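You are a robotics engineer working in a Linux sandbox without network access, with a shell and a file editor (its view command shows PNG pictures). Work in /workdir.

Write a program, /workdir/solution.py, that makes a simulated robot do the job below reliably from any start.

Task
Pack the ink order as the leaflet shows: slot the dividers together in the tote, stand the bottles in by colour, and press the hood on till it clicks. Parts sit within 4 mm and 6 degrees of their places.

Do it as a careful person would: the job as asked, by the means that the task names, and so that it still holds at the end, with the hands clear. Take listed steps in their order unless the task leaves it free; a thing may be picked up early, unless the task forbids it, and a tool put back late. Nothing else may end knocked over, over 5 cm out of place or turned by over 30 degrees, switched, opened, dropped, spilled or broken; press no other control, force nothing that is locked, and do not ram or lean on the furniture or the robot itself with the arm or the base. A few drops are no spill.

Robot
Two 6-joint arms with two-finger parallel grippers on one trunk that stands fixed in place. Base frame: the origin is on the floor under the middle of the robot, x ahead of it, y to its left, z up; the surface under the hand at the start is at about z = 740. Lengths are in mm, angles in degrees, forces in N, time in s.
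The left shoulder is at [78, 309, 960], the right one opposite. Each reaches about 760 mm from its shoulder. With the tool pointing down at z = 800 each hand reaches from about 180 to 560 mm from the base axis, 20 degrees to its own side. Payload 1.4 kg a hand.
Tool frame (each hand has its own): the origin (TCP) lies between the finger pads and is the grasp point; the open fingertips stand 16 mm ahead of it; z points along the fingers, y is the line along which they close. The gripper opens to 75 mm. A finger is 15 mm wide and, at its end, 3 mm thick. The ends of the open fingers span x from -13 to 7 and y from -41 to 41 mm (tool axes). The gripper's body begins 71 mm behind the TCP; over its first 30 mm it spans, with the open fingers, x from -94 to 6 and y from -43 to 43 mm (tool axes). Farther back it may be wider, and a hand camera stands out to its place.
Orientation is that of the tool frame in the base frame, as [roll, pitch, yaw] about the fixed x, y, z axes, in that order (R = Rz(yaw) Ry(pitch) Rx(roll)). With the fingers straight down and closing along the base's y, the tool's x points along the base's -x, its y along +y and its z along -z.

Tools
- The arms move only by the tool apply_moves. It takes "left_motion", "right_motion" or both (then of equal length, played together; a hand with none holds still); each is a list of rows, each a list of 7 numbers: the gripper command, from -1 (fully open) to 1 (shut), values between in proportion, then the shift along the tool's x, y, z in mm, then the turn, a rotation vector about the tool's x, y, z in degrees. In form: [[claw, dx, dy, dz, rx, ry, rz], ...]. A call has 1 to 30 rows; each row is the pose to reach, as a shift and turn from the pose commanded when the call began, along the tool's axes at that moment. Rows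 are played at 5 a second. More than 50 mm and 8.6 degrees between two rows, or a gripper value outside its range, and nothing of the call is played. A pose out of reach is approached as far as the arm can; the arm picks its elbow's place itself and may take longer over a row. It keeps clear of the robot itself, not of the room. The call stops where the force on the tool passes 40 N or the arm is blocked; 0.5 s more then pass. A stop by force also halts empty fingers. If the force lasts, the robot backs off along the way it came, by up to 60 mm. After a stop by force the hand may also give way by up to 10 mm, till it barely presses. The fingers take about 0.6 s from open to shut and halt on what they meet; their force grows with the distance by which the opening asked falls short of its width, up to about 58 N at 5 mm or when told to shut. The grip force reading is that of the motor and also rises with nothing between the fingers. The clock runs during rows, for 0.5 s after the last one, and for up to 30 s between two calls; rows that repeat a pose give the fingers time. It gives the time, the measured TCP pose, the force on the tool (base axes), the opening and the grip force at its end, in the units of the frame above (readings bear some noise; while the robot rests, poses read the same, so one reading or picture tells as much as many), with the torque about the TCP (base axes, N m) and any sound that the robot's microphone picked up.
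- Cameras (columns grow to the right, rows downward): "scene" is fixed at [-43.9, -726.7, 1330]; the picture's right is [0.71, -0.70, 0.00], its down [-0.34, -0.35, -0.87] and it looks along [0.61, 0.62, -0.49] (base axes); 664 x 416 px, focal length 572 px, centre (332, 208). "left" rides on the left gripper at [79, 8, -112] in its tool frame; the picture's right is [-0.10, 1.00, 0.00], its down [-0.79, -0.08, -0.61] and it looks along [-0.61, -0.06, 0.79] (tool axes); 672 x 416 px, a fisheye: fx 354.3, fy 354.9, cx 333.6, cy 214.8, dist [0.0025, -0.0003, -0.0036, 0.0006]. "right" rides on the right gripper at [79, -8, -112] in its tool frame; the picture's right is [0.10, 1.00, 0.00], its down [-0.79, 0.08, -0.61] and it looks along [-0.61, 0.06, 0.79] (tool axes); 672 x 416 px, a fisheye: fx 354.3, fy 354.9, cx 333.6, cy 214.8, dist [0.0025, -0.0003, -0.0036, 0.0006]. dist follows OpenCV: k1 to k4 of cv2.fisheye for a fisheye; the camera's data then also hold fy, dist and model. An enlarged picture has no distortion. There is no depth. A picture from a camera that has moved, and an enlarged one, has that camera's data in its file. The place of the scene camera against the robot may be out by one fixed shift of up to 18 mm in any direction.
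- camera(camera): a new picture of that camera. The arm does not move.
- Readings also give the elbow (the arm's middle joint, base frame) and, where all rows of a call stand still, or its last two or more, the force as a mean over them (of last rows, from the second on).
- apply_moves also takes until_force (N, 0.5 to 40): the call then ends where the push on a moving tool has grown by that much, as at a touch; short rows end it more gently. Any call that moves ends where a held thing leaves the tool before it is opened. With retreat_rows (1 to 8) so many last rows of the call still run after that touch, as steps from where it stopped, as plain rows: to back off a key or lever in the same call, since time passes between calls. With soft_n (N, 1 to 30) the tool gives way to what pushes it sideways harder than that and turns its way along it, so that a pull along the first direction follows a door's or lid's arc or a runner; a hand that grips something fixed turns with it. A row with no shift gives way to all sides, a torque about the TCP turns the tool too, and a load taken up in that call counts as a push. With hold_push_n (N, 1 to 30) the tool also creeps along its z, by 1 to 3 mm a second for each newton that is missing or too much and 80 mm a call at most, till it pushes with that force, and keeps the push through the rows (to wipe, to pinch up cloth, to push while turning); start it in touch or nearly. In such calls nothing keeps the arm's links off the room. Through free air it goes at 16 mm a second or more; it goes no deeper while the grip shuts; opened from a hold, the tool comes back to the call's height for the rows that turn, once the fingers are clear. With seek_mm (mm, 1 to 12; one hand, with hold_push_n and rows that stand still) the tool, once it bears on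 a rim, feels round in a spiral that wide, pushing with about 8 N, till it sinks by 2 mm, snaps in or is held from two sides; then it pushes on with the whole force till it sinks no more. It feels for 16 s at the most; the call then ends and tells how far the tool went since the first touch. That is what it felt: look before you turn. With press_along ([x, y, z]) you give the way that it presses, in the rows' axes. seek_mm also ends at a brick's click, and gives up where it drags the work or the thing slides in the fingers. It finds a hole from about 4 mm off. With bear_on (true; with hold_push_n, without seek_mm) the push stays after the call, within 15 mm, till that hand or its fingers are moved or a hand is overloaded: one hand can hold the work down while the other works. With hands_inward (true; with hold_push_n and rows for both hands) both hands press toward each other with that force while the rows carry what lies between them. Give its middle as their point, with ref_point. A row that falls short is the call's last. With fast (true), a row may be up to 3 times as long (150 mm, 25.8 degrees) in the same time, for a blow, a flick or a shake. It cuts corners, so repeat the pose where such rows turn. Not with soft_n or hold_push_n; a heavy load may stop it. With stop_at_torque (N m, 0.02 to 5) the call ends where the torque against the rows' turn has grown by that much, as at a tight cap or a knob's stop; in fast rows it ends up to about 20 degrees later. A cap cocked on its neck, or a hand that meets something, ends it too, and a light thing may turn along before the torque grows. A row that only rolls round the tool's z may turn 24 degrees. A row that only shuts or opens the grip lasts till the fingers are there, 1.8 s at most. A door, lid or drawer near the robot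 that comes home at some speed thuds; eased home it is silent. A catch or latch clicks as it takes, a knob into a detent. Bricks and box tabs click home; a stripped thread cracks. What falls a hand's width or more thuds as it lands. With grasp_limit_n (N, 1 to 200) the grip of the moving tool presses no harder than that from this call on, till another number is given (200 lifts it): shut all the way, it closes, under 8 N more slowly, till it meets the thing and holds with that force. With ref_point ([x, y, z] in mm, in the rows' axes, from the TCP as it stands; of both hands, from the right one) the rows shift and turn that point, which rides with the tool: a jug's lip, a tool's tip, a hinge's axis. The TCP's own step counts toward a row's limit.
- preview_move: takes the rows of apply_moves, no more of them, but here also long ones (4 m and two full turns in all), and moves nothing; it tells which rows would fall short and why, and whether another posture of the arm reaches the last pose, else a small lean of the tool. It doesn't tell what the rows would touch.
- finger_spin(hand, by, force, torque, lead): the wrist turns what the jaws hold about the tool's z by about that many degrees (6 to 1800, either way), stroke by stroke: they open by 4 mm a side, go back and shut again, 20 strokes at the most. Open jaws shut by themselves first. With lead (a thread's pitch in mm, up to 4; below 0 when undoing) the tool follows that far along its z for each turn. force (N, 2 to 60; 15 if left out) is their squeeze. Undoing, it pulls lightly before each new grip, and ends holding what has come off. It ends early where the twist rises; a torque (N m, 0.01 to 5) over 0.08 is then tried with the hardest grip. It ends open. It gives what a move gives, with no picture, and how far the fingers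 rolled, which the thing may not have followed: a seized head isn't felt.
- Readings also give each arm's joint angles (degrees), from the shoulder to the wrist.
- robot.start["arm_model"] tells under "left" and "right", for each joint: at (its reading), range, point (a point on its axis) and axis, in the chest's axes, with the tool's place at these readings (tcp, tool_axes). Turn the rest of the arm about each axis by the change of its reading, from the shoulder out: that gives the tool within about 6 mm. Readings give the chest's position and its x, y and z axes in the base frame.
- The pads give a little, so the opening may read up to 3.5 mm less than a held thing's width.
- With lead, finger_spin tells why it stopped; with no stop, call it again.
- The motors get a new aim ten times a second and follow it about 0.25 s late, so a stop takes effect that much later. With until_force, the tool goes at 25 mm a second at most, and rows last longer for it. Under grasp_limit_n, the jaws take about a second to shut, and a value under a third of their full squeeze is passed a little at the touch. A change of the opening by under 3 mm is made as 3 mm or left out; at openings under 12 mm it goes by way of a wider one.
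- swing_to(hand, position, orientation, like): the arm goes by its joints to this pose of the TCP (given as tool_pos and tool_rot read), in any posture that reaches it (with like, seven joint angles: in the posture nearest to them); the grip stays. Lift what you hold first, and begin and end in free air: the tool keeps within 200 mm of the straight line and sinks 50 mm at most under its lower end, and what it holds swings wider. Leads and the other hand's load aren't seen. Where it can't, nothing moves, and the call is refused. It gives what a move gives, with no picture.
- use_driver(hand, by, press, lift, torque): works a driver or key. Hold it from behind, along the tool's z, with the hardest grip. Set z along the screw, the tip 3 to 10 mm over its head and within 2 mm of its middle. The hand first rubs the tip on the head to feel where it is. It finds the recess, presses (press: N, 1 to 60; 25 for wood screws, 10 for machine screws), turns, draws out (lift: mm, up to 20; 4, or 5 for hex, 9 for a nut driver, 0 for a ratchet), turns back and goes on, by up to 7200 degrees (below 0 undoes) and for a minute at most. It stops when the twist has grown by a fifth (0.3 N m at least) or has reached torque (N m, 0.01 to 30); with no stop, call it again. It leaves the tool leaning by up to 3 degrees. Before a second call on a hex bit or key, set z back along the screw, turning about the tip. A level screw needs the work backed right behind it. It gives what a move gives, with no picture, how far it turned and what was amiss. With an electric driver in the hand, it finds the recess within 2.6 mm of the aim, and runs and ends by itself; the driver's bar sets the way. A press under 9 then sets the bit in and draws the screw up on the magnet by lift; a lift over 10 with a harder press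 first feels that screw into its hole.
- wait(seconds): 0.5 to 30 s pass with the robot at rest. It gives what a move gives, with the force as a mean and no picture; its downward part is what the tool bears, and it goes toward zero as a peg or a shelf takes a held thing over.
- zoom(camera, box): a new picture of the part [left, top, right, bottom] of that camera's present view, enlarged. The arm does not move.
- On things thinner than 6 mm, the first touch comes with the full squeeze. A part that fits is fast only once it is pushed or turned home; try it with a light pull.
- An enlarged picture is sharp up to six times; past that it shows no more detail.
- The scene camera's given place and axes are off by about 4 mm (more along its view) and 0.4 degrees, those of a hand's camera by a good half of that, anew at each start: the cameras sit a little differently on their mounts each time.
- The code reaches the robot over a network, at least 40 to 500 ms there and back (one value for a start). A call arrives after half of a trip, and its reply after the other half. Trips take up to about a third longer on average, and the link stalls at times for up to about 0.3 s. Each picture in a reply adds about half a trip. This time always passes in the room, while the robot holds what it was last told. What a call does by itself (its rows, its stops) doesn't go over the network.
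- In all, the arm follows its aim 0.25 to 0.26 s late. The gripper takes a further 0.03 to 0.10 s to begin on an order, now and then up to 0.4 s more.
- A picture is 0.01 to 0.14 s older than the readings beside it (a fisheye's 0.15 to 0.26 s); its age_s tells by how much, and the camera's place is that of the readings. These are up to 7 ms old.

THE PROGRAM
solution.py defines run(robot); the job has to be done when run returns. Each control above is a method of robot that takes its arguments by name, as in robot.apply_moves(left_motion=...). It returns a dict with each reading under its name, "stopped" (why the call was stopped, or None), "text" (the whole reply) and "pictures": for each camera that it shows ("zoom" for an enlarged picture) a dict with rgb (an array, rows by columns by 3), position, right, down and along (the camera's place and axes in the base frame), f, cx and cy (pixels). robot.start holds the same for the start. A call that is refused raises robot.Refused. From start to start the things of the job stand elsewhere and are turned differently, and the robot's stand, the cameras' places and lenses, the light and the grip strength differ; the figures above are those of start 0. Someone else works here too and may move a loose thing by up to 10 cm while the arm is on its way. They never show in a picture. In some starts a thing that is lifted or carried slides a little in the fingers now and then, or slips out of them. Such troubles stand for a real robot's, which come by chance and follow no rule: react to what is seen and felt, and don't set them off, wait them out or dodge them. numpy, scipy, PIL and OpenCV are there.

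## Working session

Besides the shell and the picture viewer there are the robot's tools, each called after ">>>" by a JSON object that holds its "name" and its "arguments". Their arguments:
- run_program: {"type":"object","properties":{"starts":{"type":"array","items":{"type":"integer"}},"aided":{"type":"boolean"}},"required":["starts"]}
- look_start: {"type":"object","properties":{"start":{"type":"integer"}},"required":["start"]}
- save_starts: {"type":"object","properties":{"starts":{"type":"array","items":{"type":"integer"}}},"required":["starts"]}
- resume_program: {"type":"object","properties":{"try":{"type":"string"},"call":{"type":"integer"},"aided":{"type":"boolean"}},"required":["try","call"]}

Start 0 reads:
t: 0.0
left_tool_pos: [278.7, 440.9, 1007.3]
left_tool_rot: [179.2, 0.1, -179.7]
left_wrist_force: [0.0, 0.9, 0.2]
left_moment: [0.02, -0.01, -0.01]
left_grip_width: 75.0
left_grasp_force: 0.0
left_joint angles: [-27.9, 5.5, 0.0, 92.6, 81.4, 90.7, -27.6]
left_elbow: [100.0, 320.9, 1223.1]
right_tool_pos: [246.8, -483.6, 1029.9]
right_tool_rot: [-179.2, 0.2, 179.8]
right_wrist_force: [-0.2, -0.2, 0.3]
right_moment: [-0.02, 0.03, 0.01]
right_grip_width: 75.0
right_grasp_force: 0.0
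right_joint angles: [-38.2, 5.3, 0.0, 87.6, 86.4, 90.5, -38.1]
right_elbow: [94.9, -327.8, 1223.1]
chest position: [-0.1, -0.1, 959.9]
chest axes: [[1.0, 0.0, 0.0], [0.0, 1.0, 0.0], [0.0, 0.0, 1.0]]
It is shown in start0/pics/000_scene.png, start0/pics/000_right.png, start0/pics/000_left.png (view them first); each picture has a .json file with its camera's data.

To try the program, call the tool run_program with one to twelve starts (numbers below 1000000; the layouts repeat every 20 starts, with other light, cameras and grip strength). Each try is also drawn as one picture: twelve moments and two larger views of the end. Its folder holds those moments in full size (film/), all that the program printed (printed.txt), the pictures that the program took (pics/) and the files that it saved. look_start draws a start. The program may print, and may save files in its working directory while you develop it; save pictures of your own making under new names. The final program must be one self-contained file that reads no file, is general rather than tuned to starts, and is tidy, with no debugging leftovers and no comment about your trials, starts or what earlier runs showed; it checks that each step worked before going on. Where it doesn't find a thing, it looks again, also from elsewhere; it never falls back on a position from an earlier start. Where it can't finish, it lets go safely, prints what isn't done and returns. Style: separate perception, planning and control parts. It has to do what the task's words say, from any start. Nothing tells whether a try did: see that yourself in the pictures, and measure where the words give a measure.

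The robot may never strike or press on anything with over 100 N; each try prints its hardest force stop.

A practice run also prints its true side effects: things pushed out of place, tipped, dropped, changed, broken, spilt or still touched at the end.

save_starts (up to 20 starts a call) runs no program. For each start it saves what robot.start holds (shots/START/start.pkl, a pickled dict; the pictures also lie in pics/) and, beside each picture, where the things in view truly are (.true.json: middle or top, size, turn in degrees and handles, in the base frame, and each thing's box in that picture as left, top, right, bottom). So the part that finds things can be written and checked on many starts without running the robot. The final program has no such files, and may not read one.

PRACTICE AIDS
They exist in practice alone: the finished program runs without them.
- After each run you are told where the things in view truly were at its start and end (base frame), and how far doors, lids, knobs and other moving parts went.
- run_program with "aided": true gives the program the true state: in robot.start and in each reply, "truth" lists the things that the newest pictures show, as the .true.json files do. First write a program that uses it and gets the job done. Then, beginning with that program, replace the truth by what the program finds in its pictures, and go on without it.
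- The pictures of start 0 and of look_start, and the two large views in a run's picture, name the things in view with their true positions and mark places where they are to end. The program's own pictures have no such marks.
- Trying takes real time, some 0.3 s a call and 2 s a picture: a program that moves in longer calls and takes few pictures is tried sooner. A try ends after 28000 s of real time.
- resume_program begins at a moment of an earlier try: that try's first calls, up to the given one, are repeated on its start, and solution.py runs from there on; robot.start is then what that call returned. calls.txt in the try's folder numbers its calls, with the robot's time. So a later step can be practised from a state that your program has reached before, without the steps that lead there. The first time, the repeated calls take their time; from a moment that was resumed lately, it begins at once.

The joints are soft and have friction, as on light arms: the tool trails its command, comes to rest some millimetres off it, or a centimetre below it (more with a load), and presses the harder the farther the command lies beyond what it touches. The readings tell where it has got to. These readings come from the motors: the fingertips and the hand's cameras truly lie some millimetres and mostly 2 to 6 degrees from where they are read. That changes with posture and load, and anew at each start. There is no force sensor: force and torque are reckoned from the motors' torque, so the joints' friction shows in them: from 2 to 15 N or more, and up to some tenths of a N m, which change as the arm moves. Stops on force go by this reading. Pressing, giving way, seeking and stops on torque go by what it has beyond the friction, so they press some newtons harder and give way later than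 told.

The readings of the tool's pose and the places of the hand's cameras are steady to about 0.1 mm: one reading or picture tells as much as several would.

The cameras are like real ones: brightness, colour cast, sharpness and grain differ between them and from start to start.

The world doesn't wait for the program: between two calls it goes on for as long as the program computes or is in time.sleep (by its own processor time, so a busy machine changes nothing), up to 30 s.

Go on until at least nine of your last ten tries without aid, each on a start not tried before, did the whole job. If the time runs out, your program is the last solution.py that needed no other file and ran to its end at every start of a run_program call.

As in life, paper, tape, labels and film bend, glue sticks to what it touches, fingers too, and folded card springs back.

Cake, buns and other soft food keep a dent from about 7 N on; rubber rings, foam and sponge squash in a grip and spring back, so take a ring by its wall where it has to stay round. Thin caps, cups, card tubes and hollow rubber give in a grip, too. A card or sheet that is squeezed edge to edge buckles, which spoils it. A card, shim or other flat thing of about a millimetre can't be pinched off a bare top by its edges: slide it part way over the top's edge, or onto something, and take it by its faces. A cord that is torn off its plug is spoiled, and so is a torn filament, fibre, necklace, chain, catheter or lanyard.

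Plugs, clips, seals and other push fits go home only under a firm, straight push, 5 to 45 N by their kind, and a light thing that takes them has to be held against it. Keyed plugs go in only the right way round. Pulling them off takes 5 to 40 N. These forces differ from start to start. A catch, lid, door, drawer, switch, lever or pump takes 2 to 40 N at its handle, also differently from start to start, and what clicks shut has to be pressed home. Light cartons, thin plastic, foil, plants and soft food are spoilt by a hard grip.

```bash
cd /workdir; ls -laR . | head -60; cat start0/pics/*.json; nproc; free -g; python3 -V; pip list 2>/dev/null
```

```text
.:
total 16
drwxr-xr-x  4 agent agent 4096 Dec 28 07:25 .
drwxr-xr-x 22 root  root  4096 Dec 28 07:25 ..
drwxr-xr-x  2 agent agent 4096 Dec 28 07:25 pics
drwxr-xr-x  3 agent agent 4096 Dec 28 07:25 start0

./pics:
total 8
drwxr-xr-x 2 agent agent 4096 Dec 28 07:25 .
drwxr-xr-x 4 agent agent 4096 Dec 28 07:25 ..

./start0:
total 12
drwxr-xr-x 3 agent agent 4096 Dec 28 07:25 .
drwxr-xr-x 4 agent agent 4096 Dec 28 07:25 ..
drwxr-xr-x 2 agent agent 4096 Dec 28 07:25 pics

./start0/pics:
total 1264
drwxr-xr-x 2 agent agent   4096 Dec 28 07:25 .
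drwxr-xr-x 3 agent agent   4096 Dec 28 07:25 ..
-rw-r--r-- 1 agent agent    274 Jan  1  1970 000_left.json
-rw-r--r-- 1 agent agent 427517 Jan  1  1970 000_left.png
-rw-r--r-- 1 agent agent    274 Jan  1  1970 000_right.json
-rw-r--r-- 1 agent agent 393720 Jan  1  1970 000_right.png
-rw-r--r-- 1 agent agent    197 Jan  1  1970 000_scene.json
-rw-r--r-- 1 agent agent 445448 Jan  1  1970 000_scene.png
{"position": [198.9, 447.5, 1119.1], "right": [0.0935, 0.9955, 0.0156], "down": [0.7869, -0.0834, 0.6114], "along": [0.6099, -0.0449, -0.7912], "f": 354.3, "cx": 333.6, "cy": 214.8, "fy": 354.9, "dist": [0.0025, -0.0003, -0.0036, 0.0006], "model": "fisheye", "age_s": 0.232}{"position": [166.3, -488.2, 1142.5], "right": [-0.0933, 0.9955, -0.0116], "down": [0.7853, 0.0807, 0.6138], "along": [0.612, 0.0482, -0.7894], "f": 354.3, "cx": 333.6, "cy": 214.8, "fy": 354.9, "dist": [0.0025, -0.0003, -0.0036, 0.0006], "model": "fisheye", "age_s": 0.207}{"position": [-43.9, -726.7, 1330.0], "right": [0.7119, -0.7023, 0.0], "down": [-0.3435, -0.3482, -0.8722], "along": [0.6125, 0.6209, -0.4891], "f": 571.5, "cx": 332.0, "cy": 208.0, "age_s": 0.031}2
               total        used        free      shared  buff/cache   available
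Mem:               3           0           3           0           0           3
Swap:              0           0           0
Python 3.13.15
```

View /workdir/start0/pics/000_scene.png

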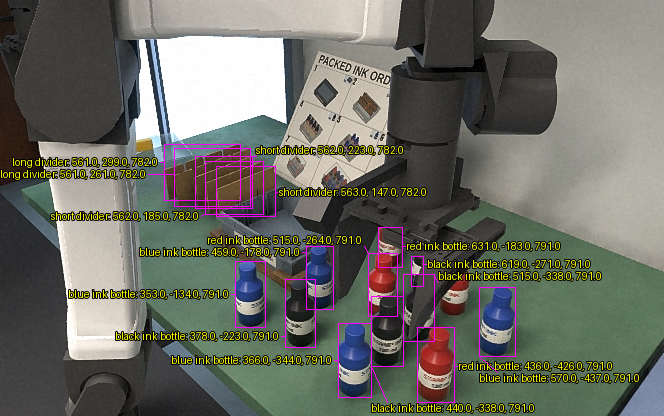

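View /workdir/start0/pics/000_right.png

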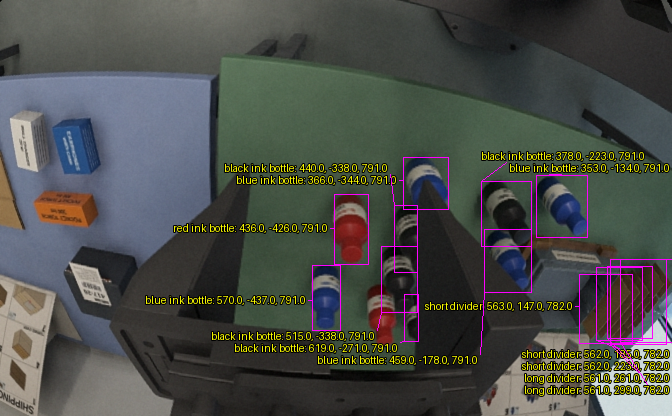

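View /workdir/start0/pics/000_left.png

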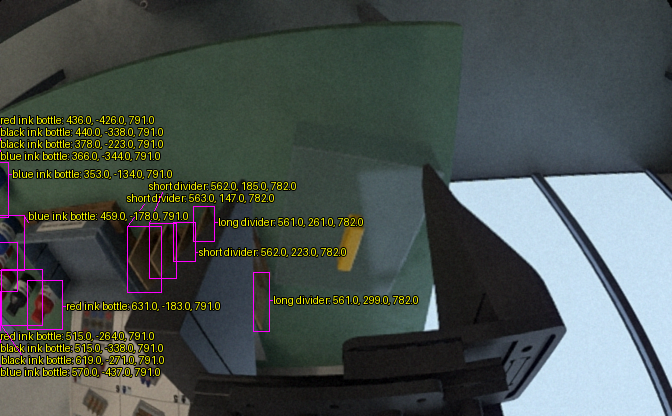

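>>> {"name": "save_starts", "arguments": {"starts": [0,1,2,3,4,5,6,7,8,9,10,11,12,13,14,15,16,17,18,19]}}

```text
shots/0: start.pkl, pics/000_scene.true.json, pics/000_right.true.json, pics/000_left.true.json
shots/1: start.pkl, pics/000_scene.true.json, pics/000_right.true.json, pics/000_left.true.json
shots/2: start.pkl, pics/000_scene.true.json, pics/000_right.true.json, pics/000_left.true.json
shots/3: start.pkl, pics/000_scene.true.json, pics/000_right.true.json, pics/000_left.true.json
shots/4: start.pkl, pics/000_scene.true.json, pics/000_right.true.json, pics/000_left.true.json
shots/5: start.pkl, pics/000_scene.true.json, pics/000_right.true.json, pics/000_left.true.json
shots/6: start.pkl, pics/000_scene.true.json, pics/000_right.true.json, pics/000_left.true.json
shots/7: start.pkl, pics/000_scene.true.json, pics/000_right.true.json, pics/000_left.true.json
shots/8: start.pkl, pics/000_scene.true.json, pics/000_right.true.json, pics/000_left.true.json
shots/9: start.pkl, pics/000_scene.true.json, pics/000_right.true.json, pics/000_left.true.json
shots/10: start.pkl, pics/000_scene.true.json, pics/000_right.true.json, pics/000_left.true.json
shots/11: start.pkl, pics/000_scene.true.json, pics/000_right.true.json, pics/000_left.true.json
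shots/12: start.pkl, pics/000_scene.true.json, pics/000_right.true.json, pics/000_left.true.json
shots/13: start.pkl, pics/000_scene.true.json, pics/000_right.true.json, pics/000_left.true.json
shots/14: start.pkl, pics/000_scene.true.json, pics/000_right.true.json, pics/000_left.true.json
shots/15: start.pkl, pics/000_scene.true.json, pics/000_right.true.json, pics/000_left.true.json
shots/16: start.pkl, pics/000_scene.true.json, pics/000_right.true.json, pics/000_left.true.json
shots/17: start.pkl, pics/000_scene.true.json, pics/000_right.true.json, pics/000_left.true.json
shots/18: start.pkl, pics/000_scene.true.json, pics/000_right.true.json, pics/000_left.true.json
shots/19: start.pkl, pics/000_scene.true.json, pics/000_right.true.json, pics/000_left.true.json
```

>>> {"name": "look_start", "arguments": {"start": 1}}

```text
t: 0.0
left_tool_pos: [311.1, 117.6, 973.2]
left_tool_rot: [-179.3, 0.1, 179.6]
left_wrist_force: [0.4, -0.2, -0.4]
left_moment: [-0.01, 0.05, 0.01]
left_grip_width: 75.0
left_grasp_force: 0.0
left_joint angles: [31.5, 16.1, 0.0, 87.7, 75.8, 89.4, 31.1]
left_elbow: [139.1, 251.0, 1213.9]
right_tool_pos: [246.6, -485.6, 970.6]
right_tool_rot: [-179.9, -0.1, 179.7]
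right_wrist_force: [-0.5, -0.5, 0.6]
right_moment: [0.0, -0.04, -0.01]
right_grip_width: 75.0
right_grasp_force: 0.1
right_joint angles: [-38.8, 5.3, 0.0, 101.2, 73.5, 90.2, -38.5]
right_elbow: [95.1, -328.0, 1223.1]
chest position: [0.1, 0.0, 960.2]
chest axes: [[1.0, 0.0, 0.0], [0.0, 1.0, 0.0], [0.0, 0.0, 1.0]]
pictures: runs/002_start1/pics/000_scene.png, runs/002_start1/pics/000_right.png, runs/002_start1/pics/000_left.png
```

```bash
cd /workdir; cat shots/0/pics/000_scene.true.json; echo; cat shots/0/pics/000_left.true.json; echo; python3 -c "
import pickle
s=pickle.load(open('shots/0/start.pkl','rb'))
for k,v in s.items():
    if k!='pictures': print(k,':',v)
print({k:{a:(b if a!='rgb' else b.shape) for a,b in v.items()} for k,v in s['pictures'].items()})
"; python3 -c "import numpy,scipy,cv2,PIL;print(numpy.__version__,scipy.__version__,cv2.__version__,PIL.__version__)"; python3 -c "import matplotlib"
```

```text
{"time_s": 0.0, "things": [{"name": "short divider", "centre": [563.0, 147.0, 782.0], "size": [147.0, 3.0, 72.0], "yaw": 1.0, "tilt": 0, "foot_top_z": [746.0, 818.0], "box": [216, 166, 275, 216]}, {"name": "short divider", "centre": [562.0, 185.0, 782.0], "size": [147.0, 3.0, 72.0], "yaw": 1.0, "tilt": 0, "foot_top_z": [746.0, 818.0], "box": [205, 161, 263, 214]}, {"name": "short divider", "centre": [562.0, 223.0, 782.0], "size": [147.0, 3.0, 72.0], "yaw": 1.0, "tilt": 0, "foot_top_z": [746.0, 818.0], "box": [195, 156, 252, 208]}, {"name": "long divider", "centre": [561.0, 261.0, 782.0], "size": [197.0, 3.0, 72.0], "yaw": 1.0, "tilt": 0, "foot_top_z": [746.0, 818.0], "box": [174, 148, 250, 206]}, {"name": "long divider", "centre": [561.0, 299.0, 782.0], "size": [197.0, 3.0, 72.0], "yaw": 1.0, "tilt": 0, "foot_top_z": [746.0, 818.0], "box": [164, 144, 240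, 200]}, {"name": "red ink bottle", "centre": [515.0, -264.0, 791.0], "size": [43.0, 43.0, 102.0], "yaw": -90.0, "tilt": 0, "foot_top_z": [740.0, 842.0], "box": [368, 253, 397, 316]}, {"name": "blue ink bottle", "centre": [353.0, -134.0, 791.0], "size": [43.0, 43.0, 102.0], "yaw": -54.0, "tilt": 0, "foot_top_z": [740.0, 842.0], "box": [235, 261, 265, 327]}, {"name": "blue ink bottle", "centre": [366.0, -344.0, 791.0], "size": [43.0, 43.0, 102.0], "yaw": -42.0, "tilt": 0, "foot_top_z": [740.0, 842.0], "box": [338, 323, 371, 397]}, {"name": "red ink bottle", "centre": [631.0, -183.0, 791.0], "size": [43.0, 43.0, 102.0], "yaw": 4.0, "tilt": 0, "foot_top_z": [740.0, 842.0], "box": [378, 227, 402, 267]}, {"name": "black ink bottle", "centre": [378.0, -223.0, 791.0], "size": [43.0, 43.0, 102.0], "yaw": -15.0, "tilt": 0, "foot_top_z": [740.0, 842.0], "box": [285, 279, 315, 347]}, {"name": "black ink bottle", "centre": [515.0, -338.0, 791.0], "size": [43.0, 43.0, 102.0], "yaw": 25.0, "tilt": 0, "foot_top_z": [740.0, 842.0], "box": [403, 274, 434, 341]}, {"name": "black ink bottle", "centre": [440.0, -338.0, 791.0], "size": [43.0, 43.0, 102.0], "yaw": 48.0, "tilt": 0, "foot_top_z": [740.0, 842.0], "box": [371, 296, 403, 366]}, {"name": "black ink bottle", "centre": [619.0, -271.0, 791.0], "size": [43.0, 43.0, 102.0], "yaw": 86.0, "tilt": 0, "foot_top_z": [740.0, 842.0], "box": [411, 256, 423, 286]}, {"name": "red ink bottle", "centre": [436.0, -426.0, 791.0], "size": [43.0, 43.0, 102.0], "yaw": 61.0, "tilt": 0, "foot_top_z": [740.0, 842.0], "box": [417, 327, 454, 402]}, {"name": "blue ink bottle", "centre": [570.0, -437.0, 791.0], "size": [43.0, 43.0, 102.0], "yaw": 141.0, "tilt": 0, "foot_top_z": [740.0, 842.0], "box": [479, 287, 515, 356]}, {"name": "blue ink bottle", "centre":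 [459.0, -178.0, 791.0], "size": [43.0, 43.0, 102.0], "yaw": 128.0, "tilt": 0, "foot_top_z": [740.0, 842.0], "box": [306, 246, 333, 309]}]}
{"time_s": 0.0, "things": [{"name": "short divider", "centre": [563.0, 147.0, 782.0], "size": [147.0, 3.0, 72.0], "yaw": 1.0, "tilt": 0, "foot_top_z": [746.0, 818.0], "box": [127, 226, 161, 292]}, {"name": "short divider", "centre": [562.0, 185.0, 782.0], "size": [147.0, 3.0, 72.0], "yaw": 1.0, "tilt": 0, "foot_top_z": [746.0, 818.0], "box": [149, 223, 176, 278]}, {"name": "short divider", "centre": [562.0, 223.0, 782.0], "size": [147.0, 3.0, 72.0], "yaw": 1.0, "tilt": 0, "foot_top_z": [746.0, 818.0], "box": [173, 222, 195, 261]}, {"name": "long divider", "centre": [561.0, 261.0, 782.0], "size": [197.0, 3.0, 72.0], "yaw": 1.0, "tilt": 0, "foot_top_z": [746.0, 818.0], "box": [193, 206, 214, 241]}, {"name": "long divider", "centre": [561.0, 299.0, 782.0], "size": [197.0, 3.0, 72.0], "yaw": 1.0, "tilt": 0, "foot_top_z": [746.0, 818.0], "box": [253, 272, 269, 331]}, {"name": "red ink bottle", "centre": [515.0, -264.0, 791.0], "size": [43.0, 43.0, 102.0], "yaw": -90.0, "tilt": 0, "foot_top_z": [740.0, 842.0], "box": [-24, 242, 17, 291]}, {"name": "blue ink bottle", "centre": [353.0, -134.0, 791.0], "size": [43.0, 43.0, 102.0], "yaw": -54.0, "tilt": 0, "foot_top_z": [740.0, 842.0], "box": [-40, 162, 8, 217]}, {"name": "blue ink bottle", "centre": [366.0, -344.0, 791.0], "size": [43.0, 43.0, 102.0], "yaw": -42.0, "tilt": 0, "foot_top_z": [740.0, 842.0], "box": [-67, 184, -38, 230]}, {"name": "red ink bottle", "centre": [631.0, -183.0, 791.0], "size": [43.0, 43.0, 102.0], "yaw": 4.0, "tilt": 0, "foot_top_z": [740.0, 842.0], "box": [27, 280, 62, 329]}, {"name": "black ink bottle", "centre": [378.0, -223.0, 791.0], "size": [43.0, 43.0, 102.0],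 "yaw": -15.0, "tilt": 0, "foot_top_z": [740.0, 842.0], "box": [-51, 190, -17, 233]}, {"name": "black ink bottle", "centre": [515.0, -338.0, 791.0], "size": [43.0, 43.0, 102.0], "yaw": 25.0, "tilt": 0, "foot_top_z": [740.0, 842.0], "box": [-38, 238, -8, 288]}, {"name": "black ink bottle", "centre": [440.0, -338.0, 791.0], "size": [43.0, 43.0, 102.0], "yaw": 48.0, "tilt": 0, "foot_top_z": [740.0, 842.0], "box": [-56, 217, -19, 263]}, {"name": "black ink bottle", "centre": [619.0, -271.0, 791.0], "size": [43.0, 43.0, 102.0], "yaw": 86.0, "tilt": 0, "foot_top_z": [740.0, 842.0], "box": [1, 269, 42, 325]}, {"name": "red ink bottle", "centre": [436.0, -426.0, 791.0], "size": [43.0, 43.0, 102.0], "yaw": 61.0, "tilt": 0, "foot_top_z": [740.0, 842.0], "box": [-67, 215, -45, 261]}, {"name": "blue ink bottle", "centre": [570.0, -437.0, 791.0], "size": [43.0, 43.0, 102.0], "yaw": 141.0, "tilt": 0, "foot_top_z": [740.0, 842.0], "box": [-41, 271, -16, 302]}, {"name": "blue ink bottle", "centre": [459.0, -178.0, 791.0], "size": [43.0, 43.0, 102.0], "yaw": 128.0, "tilt": 0, "foot_top_z": [740.0, 842.0], "box": [-19, 215, 24, 270]}]}
stopped : None
text : t: 0.0
left_tool_pos: [278.7, 440.9, 1007.3]
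left_tool_rot: [179.2, 0.1, -179.7]
left_wrist_force: [0.0, 0.9, 0.2]
left_moment: [0.02, -0.01, -0.01]
left_grip_width: 75.0
left_grasp_force: 0.0
left_joint angles: [-27.9, 5.5, 0.0, 92.6, 81.4, 90.7, -27.6]
left_elbow: [100.0, 320.9, 1223.1]
right_tool_pos: [246.8, -483.6, 1029.9]
right_tool_rot: [-179.2, 0.2, 179.8]
right_wrist_force: [-0.2, -0.2, 0.3]
right_moment: [-0.02, 0.03, 0.01]
right_grip_width: 75.0
right_grasp_force: 0.0
right_joint angles: [-38.2, 5.3, 0.0, 87.6, 86.4, 90.5, -38.1]
right_elbow: [94.9, -327.8, 1223.1]
chest position: [-0.1, -0.1, 959.9]
chest axes: [[1.0, 0.0, 0.0], [0.0, 1.0, 0.0], [0.0, 0.0, 1.0]]
t : 0.0
left_tool_pos : [278.7, 440.9, 1007.3]
left_tool_rot : [179.2, 0.1, -179.7]
left_wrist_force : [0.0, 0.9, 0.2]
left_moment : [0.02, -0.01, -0.01]
left_grip_width : 75.0
left_grasp_force : 0.0
left_joint angles : [-27.9, 5.5, 0.0, 92.6, 81.4, 90.7, -27.6]
left_elbow : [100.0, 320.9, 1223.1]
right_tool_pos : [246.8, -483.6, 1029.9]
right_tool_rot : [-179.2, 0.2, 179.8]
right_wrist_force : [-0.2, -0.2, 0.3]
right_moment : [-0.02, 0.03, 0.01]
right_grip_width : 75.0
right_grasp_force : 0.0
right_joint angles : [-38.2, 5.3, 0.0, 87.6, 86.4, 90.5, -38.1]
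right_elbow : [94.9, -327.8, 1223.1]
chest position : [-0.1, -0.1, 959.9]
chest axes : [[1.0, 0.0, 0.0], [0.0, 1.0, 0.0], [0.0, 0.0, 1.0]]
arm_model : {'left': {'at': [-27.9, 5.51, 0.0, 92.62, 81.45, 90.66, -27.62], 'range': [[-148.0, 173.0], [-88.0, 118.0], [0.0, 0.0], [2.0, 175.0], [-88.0, 88.0], [2.0, 178.0], [-118.0, 118.0]], 'point': [[60.0, 300.0, -40.9], [77.7, 309.3, 0.0], [77.7, 309.3, 0.0], [100.1, 321.2, 262.8], [321.9, 438.7, 287.5], [357.3, 457.4, 213.8], [322.4, 439.4, 178.2]], 'axis': [[0.0, 0.0, -1.0], [-0.468, 0.8838, 0.0], [0.0, 0.0, 0.0], [-0.468, 0.8838, 0.0], [-0.468, 0.8838, 0.0], [0.8837, 0.4679, 0.0073], [-0.0011, -0.0136, 0.9999]], 'slides': [False, False, False, False, False, False, False], 'tcp': [278.6, 441.0, 47.2], 'tool_axes': [[-1.0, -0.005, -0.0011], [-0.005, 0.9999, 0.0136], [0.0011, 0.0136, -0.9999]]}, 'right': {'at': [-38.23, 5.34, 0.0, 87.63, 86.42, 90.48, -38.06], 'range': [[-148.0, 173.0], [-88.0, 118.0], [0.0, 0.0], [2.0, 175.0], [-88.0, 88.0], [2.0, 178.0], [-118.0, 118.0]], 'point': [[60.0, -300.0, -40.9], [75.7, -312.4, 0.0], [75.7, -312.4, 0.0], [95.0, -327.6, 262.9], [289.7, -480.9, 310.1], [321.3, -505.9, 236.5], [290.4, -481.9, 200.8]], 'axis': [[0.0, 0.0, 1.0], [0.6188, 0.7855, 0.0], [0.0, 0.0, 0.0], [0.6188, 0.7855, 0.0], [0.6188, 0.7855, 0.0], [-0.7855, 0.6188, -0.0107], [0.0032, -0.0132, -0.9999]], 'slides': [False, False, False, False, False, False, False], 'tcp': [246.8, -483.5, 69.7], 'tool_axes': [[-1.0, 0.0031, -0.0032], [0.0031, 0.9999, -0.0132], [0.0032, -0.0132, -0.9999]]}}
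{'scene': {'position': array([ -43.9, -726.7, 1330. ]), 'right': array([ 0.7119, -0.7023,  0.    ]), 'down': array([-0.3435, -0.3482, -0.8722]), 'along': array([ 0.6125,  0.6209, -0.4891]), 'f': 571.5, 'cx': 332.0, 'cy': 208.0, 'age_s': 0.031, 'rgb': (416, 664, 3)}, 'right': {'position': array([ 166.3, -488.2, 1142.5]), 'right': array([-0.0933,  0.9955, -0.0116]), 'down': array([0.7853, 0.0807, 0.6138]), 'along': array([ 0.612 ,  0.0482, -0.7894]), 'f': 354.3, 'cx': 333.6, 'cy': 214.8, 'fy': 354.9, 'dist': array([ 0.0025, -0.0003, -0.0036,  0.0006]), 'model': 'fisheye', 'age_s': 0.207, 'rgb': (416, 672, 3)}, 'left': {'position': array([ 198.9,  447.5, 1119.1]), 'right': array([0.0935, 0.9955, 0.0156]), 'down': array([ 0.7869, -0.0834,  0.6114]), 'along': array([ 0.6099, -0.0449, -0.7912]), 'f': 354.3, 'cx': 333.6, 'cy': 214.8, 'fy': 354.9, 'dist': array([ 0.0025, -0.0003, -0.0036,  0.0006]), 'model': 'fisheye', 'age_s': 0.232, 'rgb': (416, 672, 3)}}
2.3.5 1.16.1 4.12.0 12.3.0Traceback (most recent call last):
  File "<string>", line 1, in <module>
    import matplotlib
ModuleNotFoundError: No module named 'matplotlib'
```

View /workdir/runs/002_start1/pics/000_scene.png

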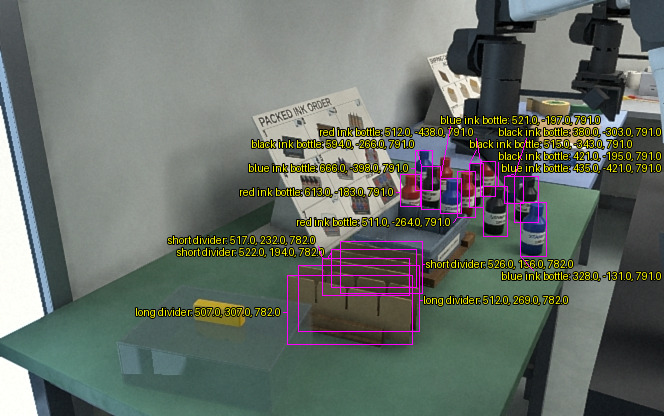

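```bash
cd /workdir; mkdir -p tmp; cat > tmp/mont.py <<'E'
import pickle,numpy as np,cv2
for g in range(4):
    rows=[]
    for s in range(g*5,g*5+5):
        st=pickle.load(open(f'shots/{s}/start.pkl','rb'))
        ims=[cv2.resize(st['pictures'][c]['rgb'],(664,416)) for c in ('scene','left','right')]
        r=np.hstack(ims).copy(); cv2.putText(r,str(s),(5,30),0,1,(255,255,0),2); rows.append(r)
        p=st['pictures']['scene']
        print(s,p['position'],p['f'],st['left_tool_pos'],st['right_tool_pos'],st['chest position'],st['pictures']['left']['f'],st['pictures']['left']['rgb'].shape,p['rgb'].shape, p.get('dist'))
    cv2.imwrite(f'tmp/m{g}.png',np.vstack(rows)[:,:,::-1])
E
python3 tmp/mont.py; cat shots/*/pics/*.true.json | grep -o '"name": "[^"]*"' | sort | uniq -c
```

```text
0 [ -43.9 -726.7 1330. ] 571.5 [278.7, 440.9, 1007.3] [246.8, -483.6, 1029.9] [-0.1, -0.1, 959.9] 354.3 (416, 672, 3) (416, 664, 3) None
1 [ 154.2  965.9 1219.3] 571.5 [311.1, 117.6, 973.2] [246.6, -485.6, 970.6] [0.1, 0.0, 960.2] 354.3 (416, 672, 3) (416, 664, 3) None
2 [ 170.   103.7 1894.4] 512.2 [279.5, 440.5, 1000.1] [244.0, -484.2, 1010.4] [0.0, 0.1, 960.2] 354.3 (416, 672, 3) (416, 664, 3) None
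3 [  30.3 -858.6 1088.6] 571.5 [284.2, 426.6, 971.2] [233.9, -493.6, 1000.7] [-0.2, 0.1, 959.8] 354.3 (416, 672, 3) (416, 664, 3) None
4 [ 183.4   14.  1893.4] 500.1 [287.6, 419.3, 970.8] [229.0, -502.8, 1015.0] [-0.0, 0.1, 960.2] 354.3 (416, 672, 3) (416, 664, 3) None
5 [ 154.6  636.2 1686.6] 472.7 [277.3, 442.6, 971.2] [245.0, -481.9, 969.6] [0.1, 0.2, 960.1] 354.3 (416, 672, 3) (416, 664, 3) None
6 [ 108.9  500.8 1726. ] 469.0 [288.2, 421.7, 1001.7] [227.7, -499.5, 973.5] [-0.2, -0.1, 959.9] 354.3 (416, 672, 3) (416, 664, 3) None
7 [-557.  1359.7 1421.5] 571.5 [280.1, 444.0, 969.9] [245.8, -484.0, 1010.6] [0.0, -0.1, 960.0] 354.3 (416, 672, 3) (416, 664, 3) None
8 [ 281.  -891.8 1282.1] 550.6 [275.0, 443.8, 1016.0] [248.6, -480.7, 991.1] [0.0, 0.0, 959.9] 354.3 (416, 672, 3) (416, 664, 3) None
9 [  45.1  873.7 1095.6] 571.5 [275.0, 444.8, 973.8] [250.8, -475.9, 971.0] [0.1, 0.0, 960.0] 354.3 (416, 672, 3) (416, 664, 3) None
10 [-658.  1143.6 1655. ] 571.5 [277.3, 443.3, 1007.6] [246.5, -480.5, 1000.1] [-0.1, -0.0, 960.0] 354.3 (416, 672, 3) (416, 664, 3) None
11 [ 109.8  558.4 1676.7] 459.6 [287.5, 421.8, 968.8] [231.0, -501.3, 1001.1] [0.1, -0.1, 959.9] 354.3 (416, 672, 3) (416, 664, 3) None
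12 [   42.  -1196.7  1280.6] 571.5 [286.9, 420.4, 970.7] [338.7, -280.4, 972.7] [-0.2, 0.2, 959.9] 354.3 (416, 672, 3) (416, 664, 3) None
13 [ -133.6 -1238.   1139.9] 571.5 [295.0, 408.1, 972.0] [217.8, -511.2, 1028.2] [-0.1, 0.2, 960.2] 354.3 (416, 672, 3) (416, 664, 3) None
14 [ 145.4 1703.  1474.8] 571.5 [299.3, 149.8, 972.9] [260.7, -467.6, 1004.4] [0.0, -0.0, 960.0] 354.3 (416, 672, 3) (416, 664, 3) None
15 [ 339.7  968.4 1120.9] 538.7 [278.6, 440.1, 969.6] [324.5, -225.2, 972.5] [0.0, -0.0, 960.0] 354.3 (416, 672, 3) (416, 664, 3) None
16 [ -89.6 -778.2 1102. ] 571.5 [278.7, 443.3, 1011.1] [245.4, -480.5, 1025.1] [-0.0, 0.0, 959.9] 354.3 (416, 672, 3) (416, 664, 3) None
17 [ 243.3 -105.7 1909.8] 462.2 [280.2, 440.7, 971.3] [244.7, -484.7, 970.3] [-0.0, 0.0, 960.1] 354.3 (416, 672, 3) (416, 664, 3) None
18 [-345.5 1009.6 1350.3] 571.5 [279.1, 441.6, 997.0] [247.2, -487.0, 971.3] [-0.0, 0.0, 959.9] 354.3 (416, 672, 3) (416, 664, 3) None
19 [ 274.5 -319.7 1871.8] 439.2 [287.6, 425.0, 1010.4] [232.7, -495.4, 1021.6] [-0.0, -0.1, 960.1] 354.3 (416, 672, 3) (416, 664, 3) None
    240 "name": "black ink bottle"
    240 "name": "blue ink bottle"
    120 "name": "long divider"
    180 "name": "red ink bottle"
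    180 "name": "short divider"
```

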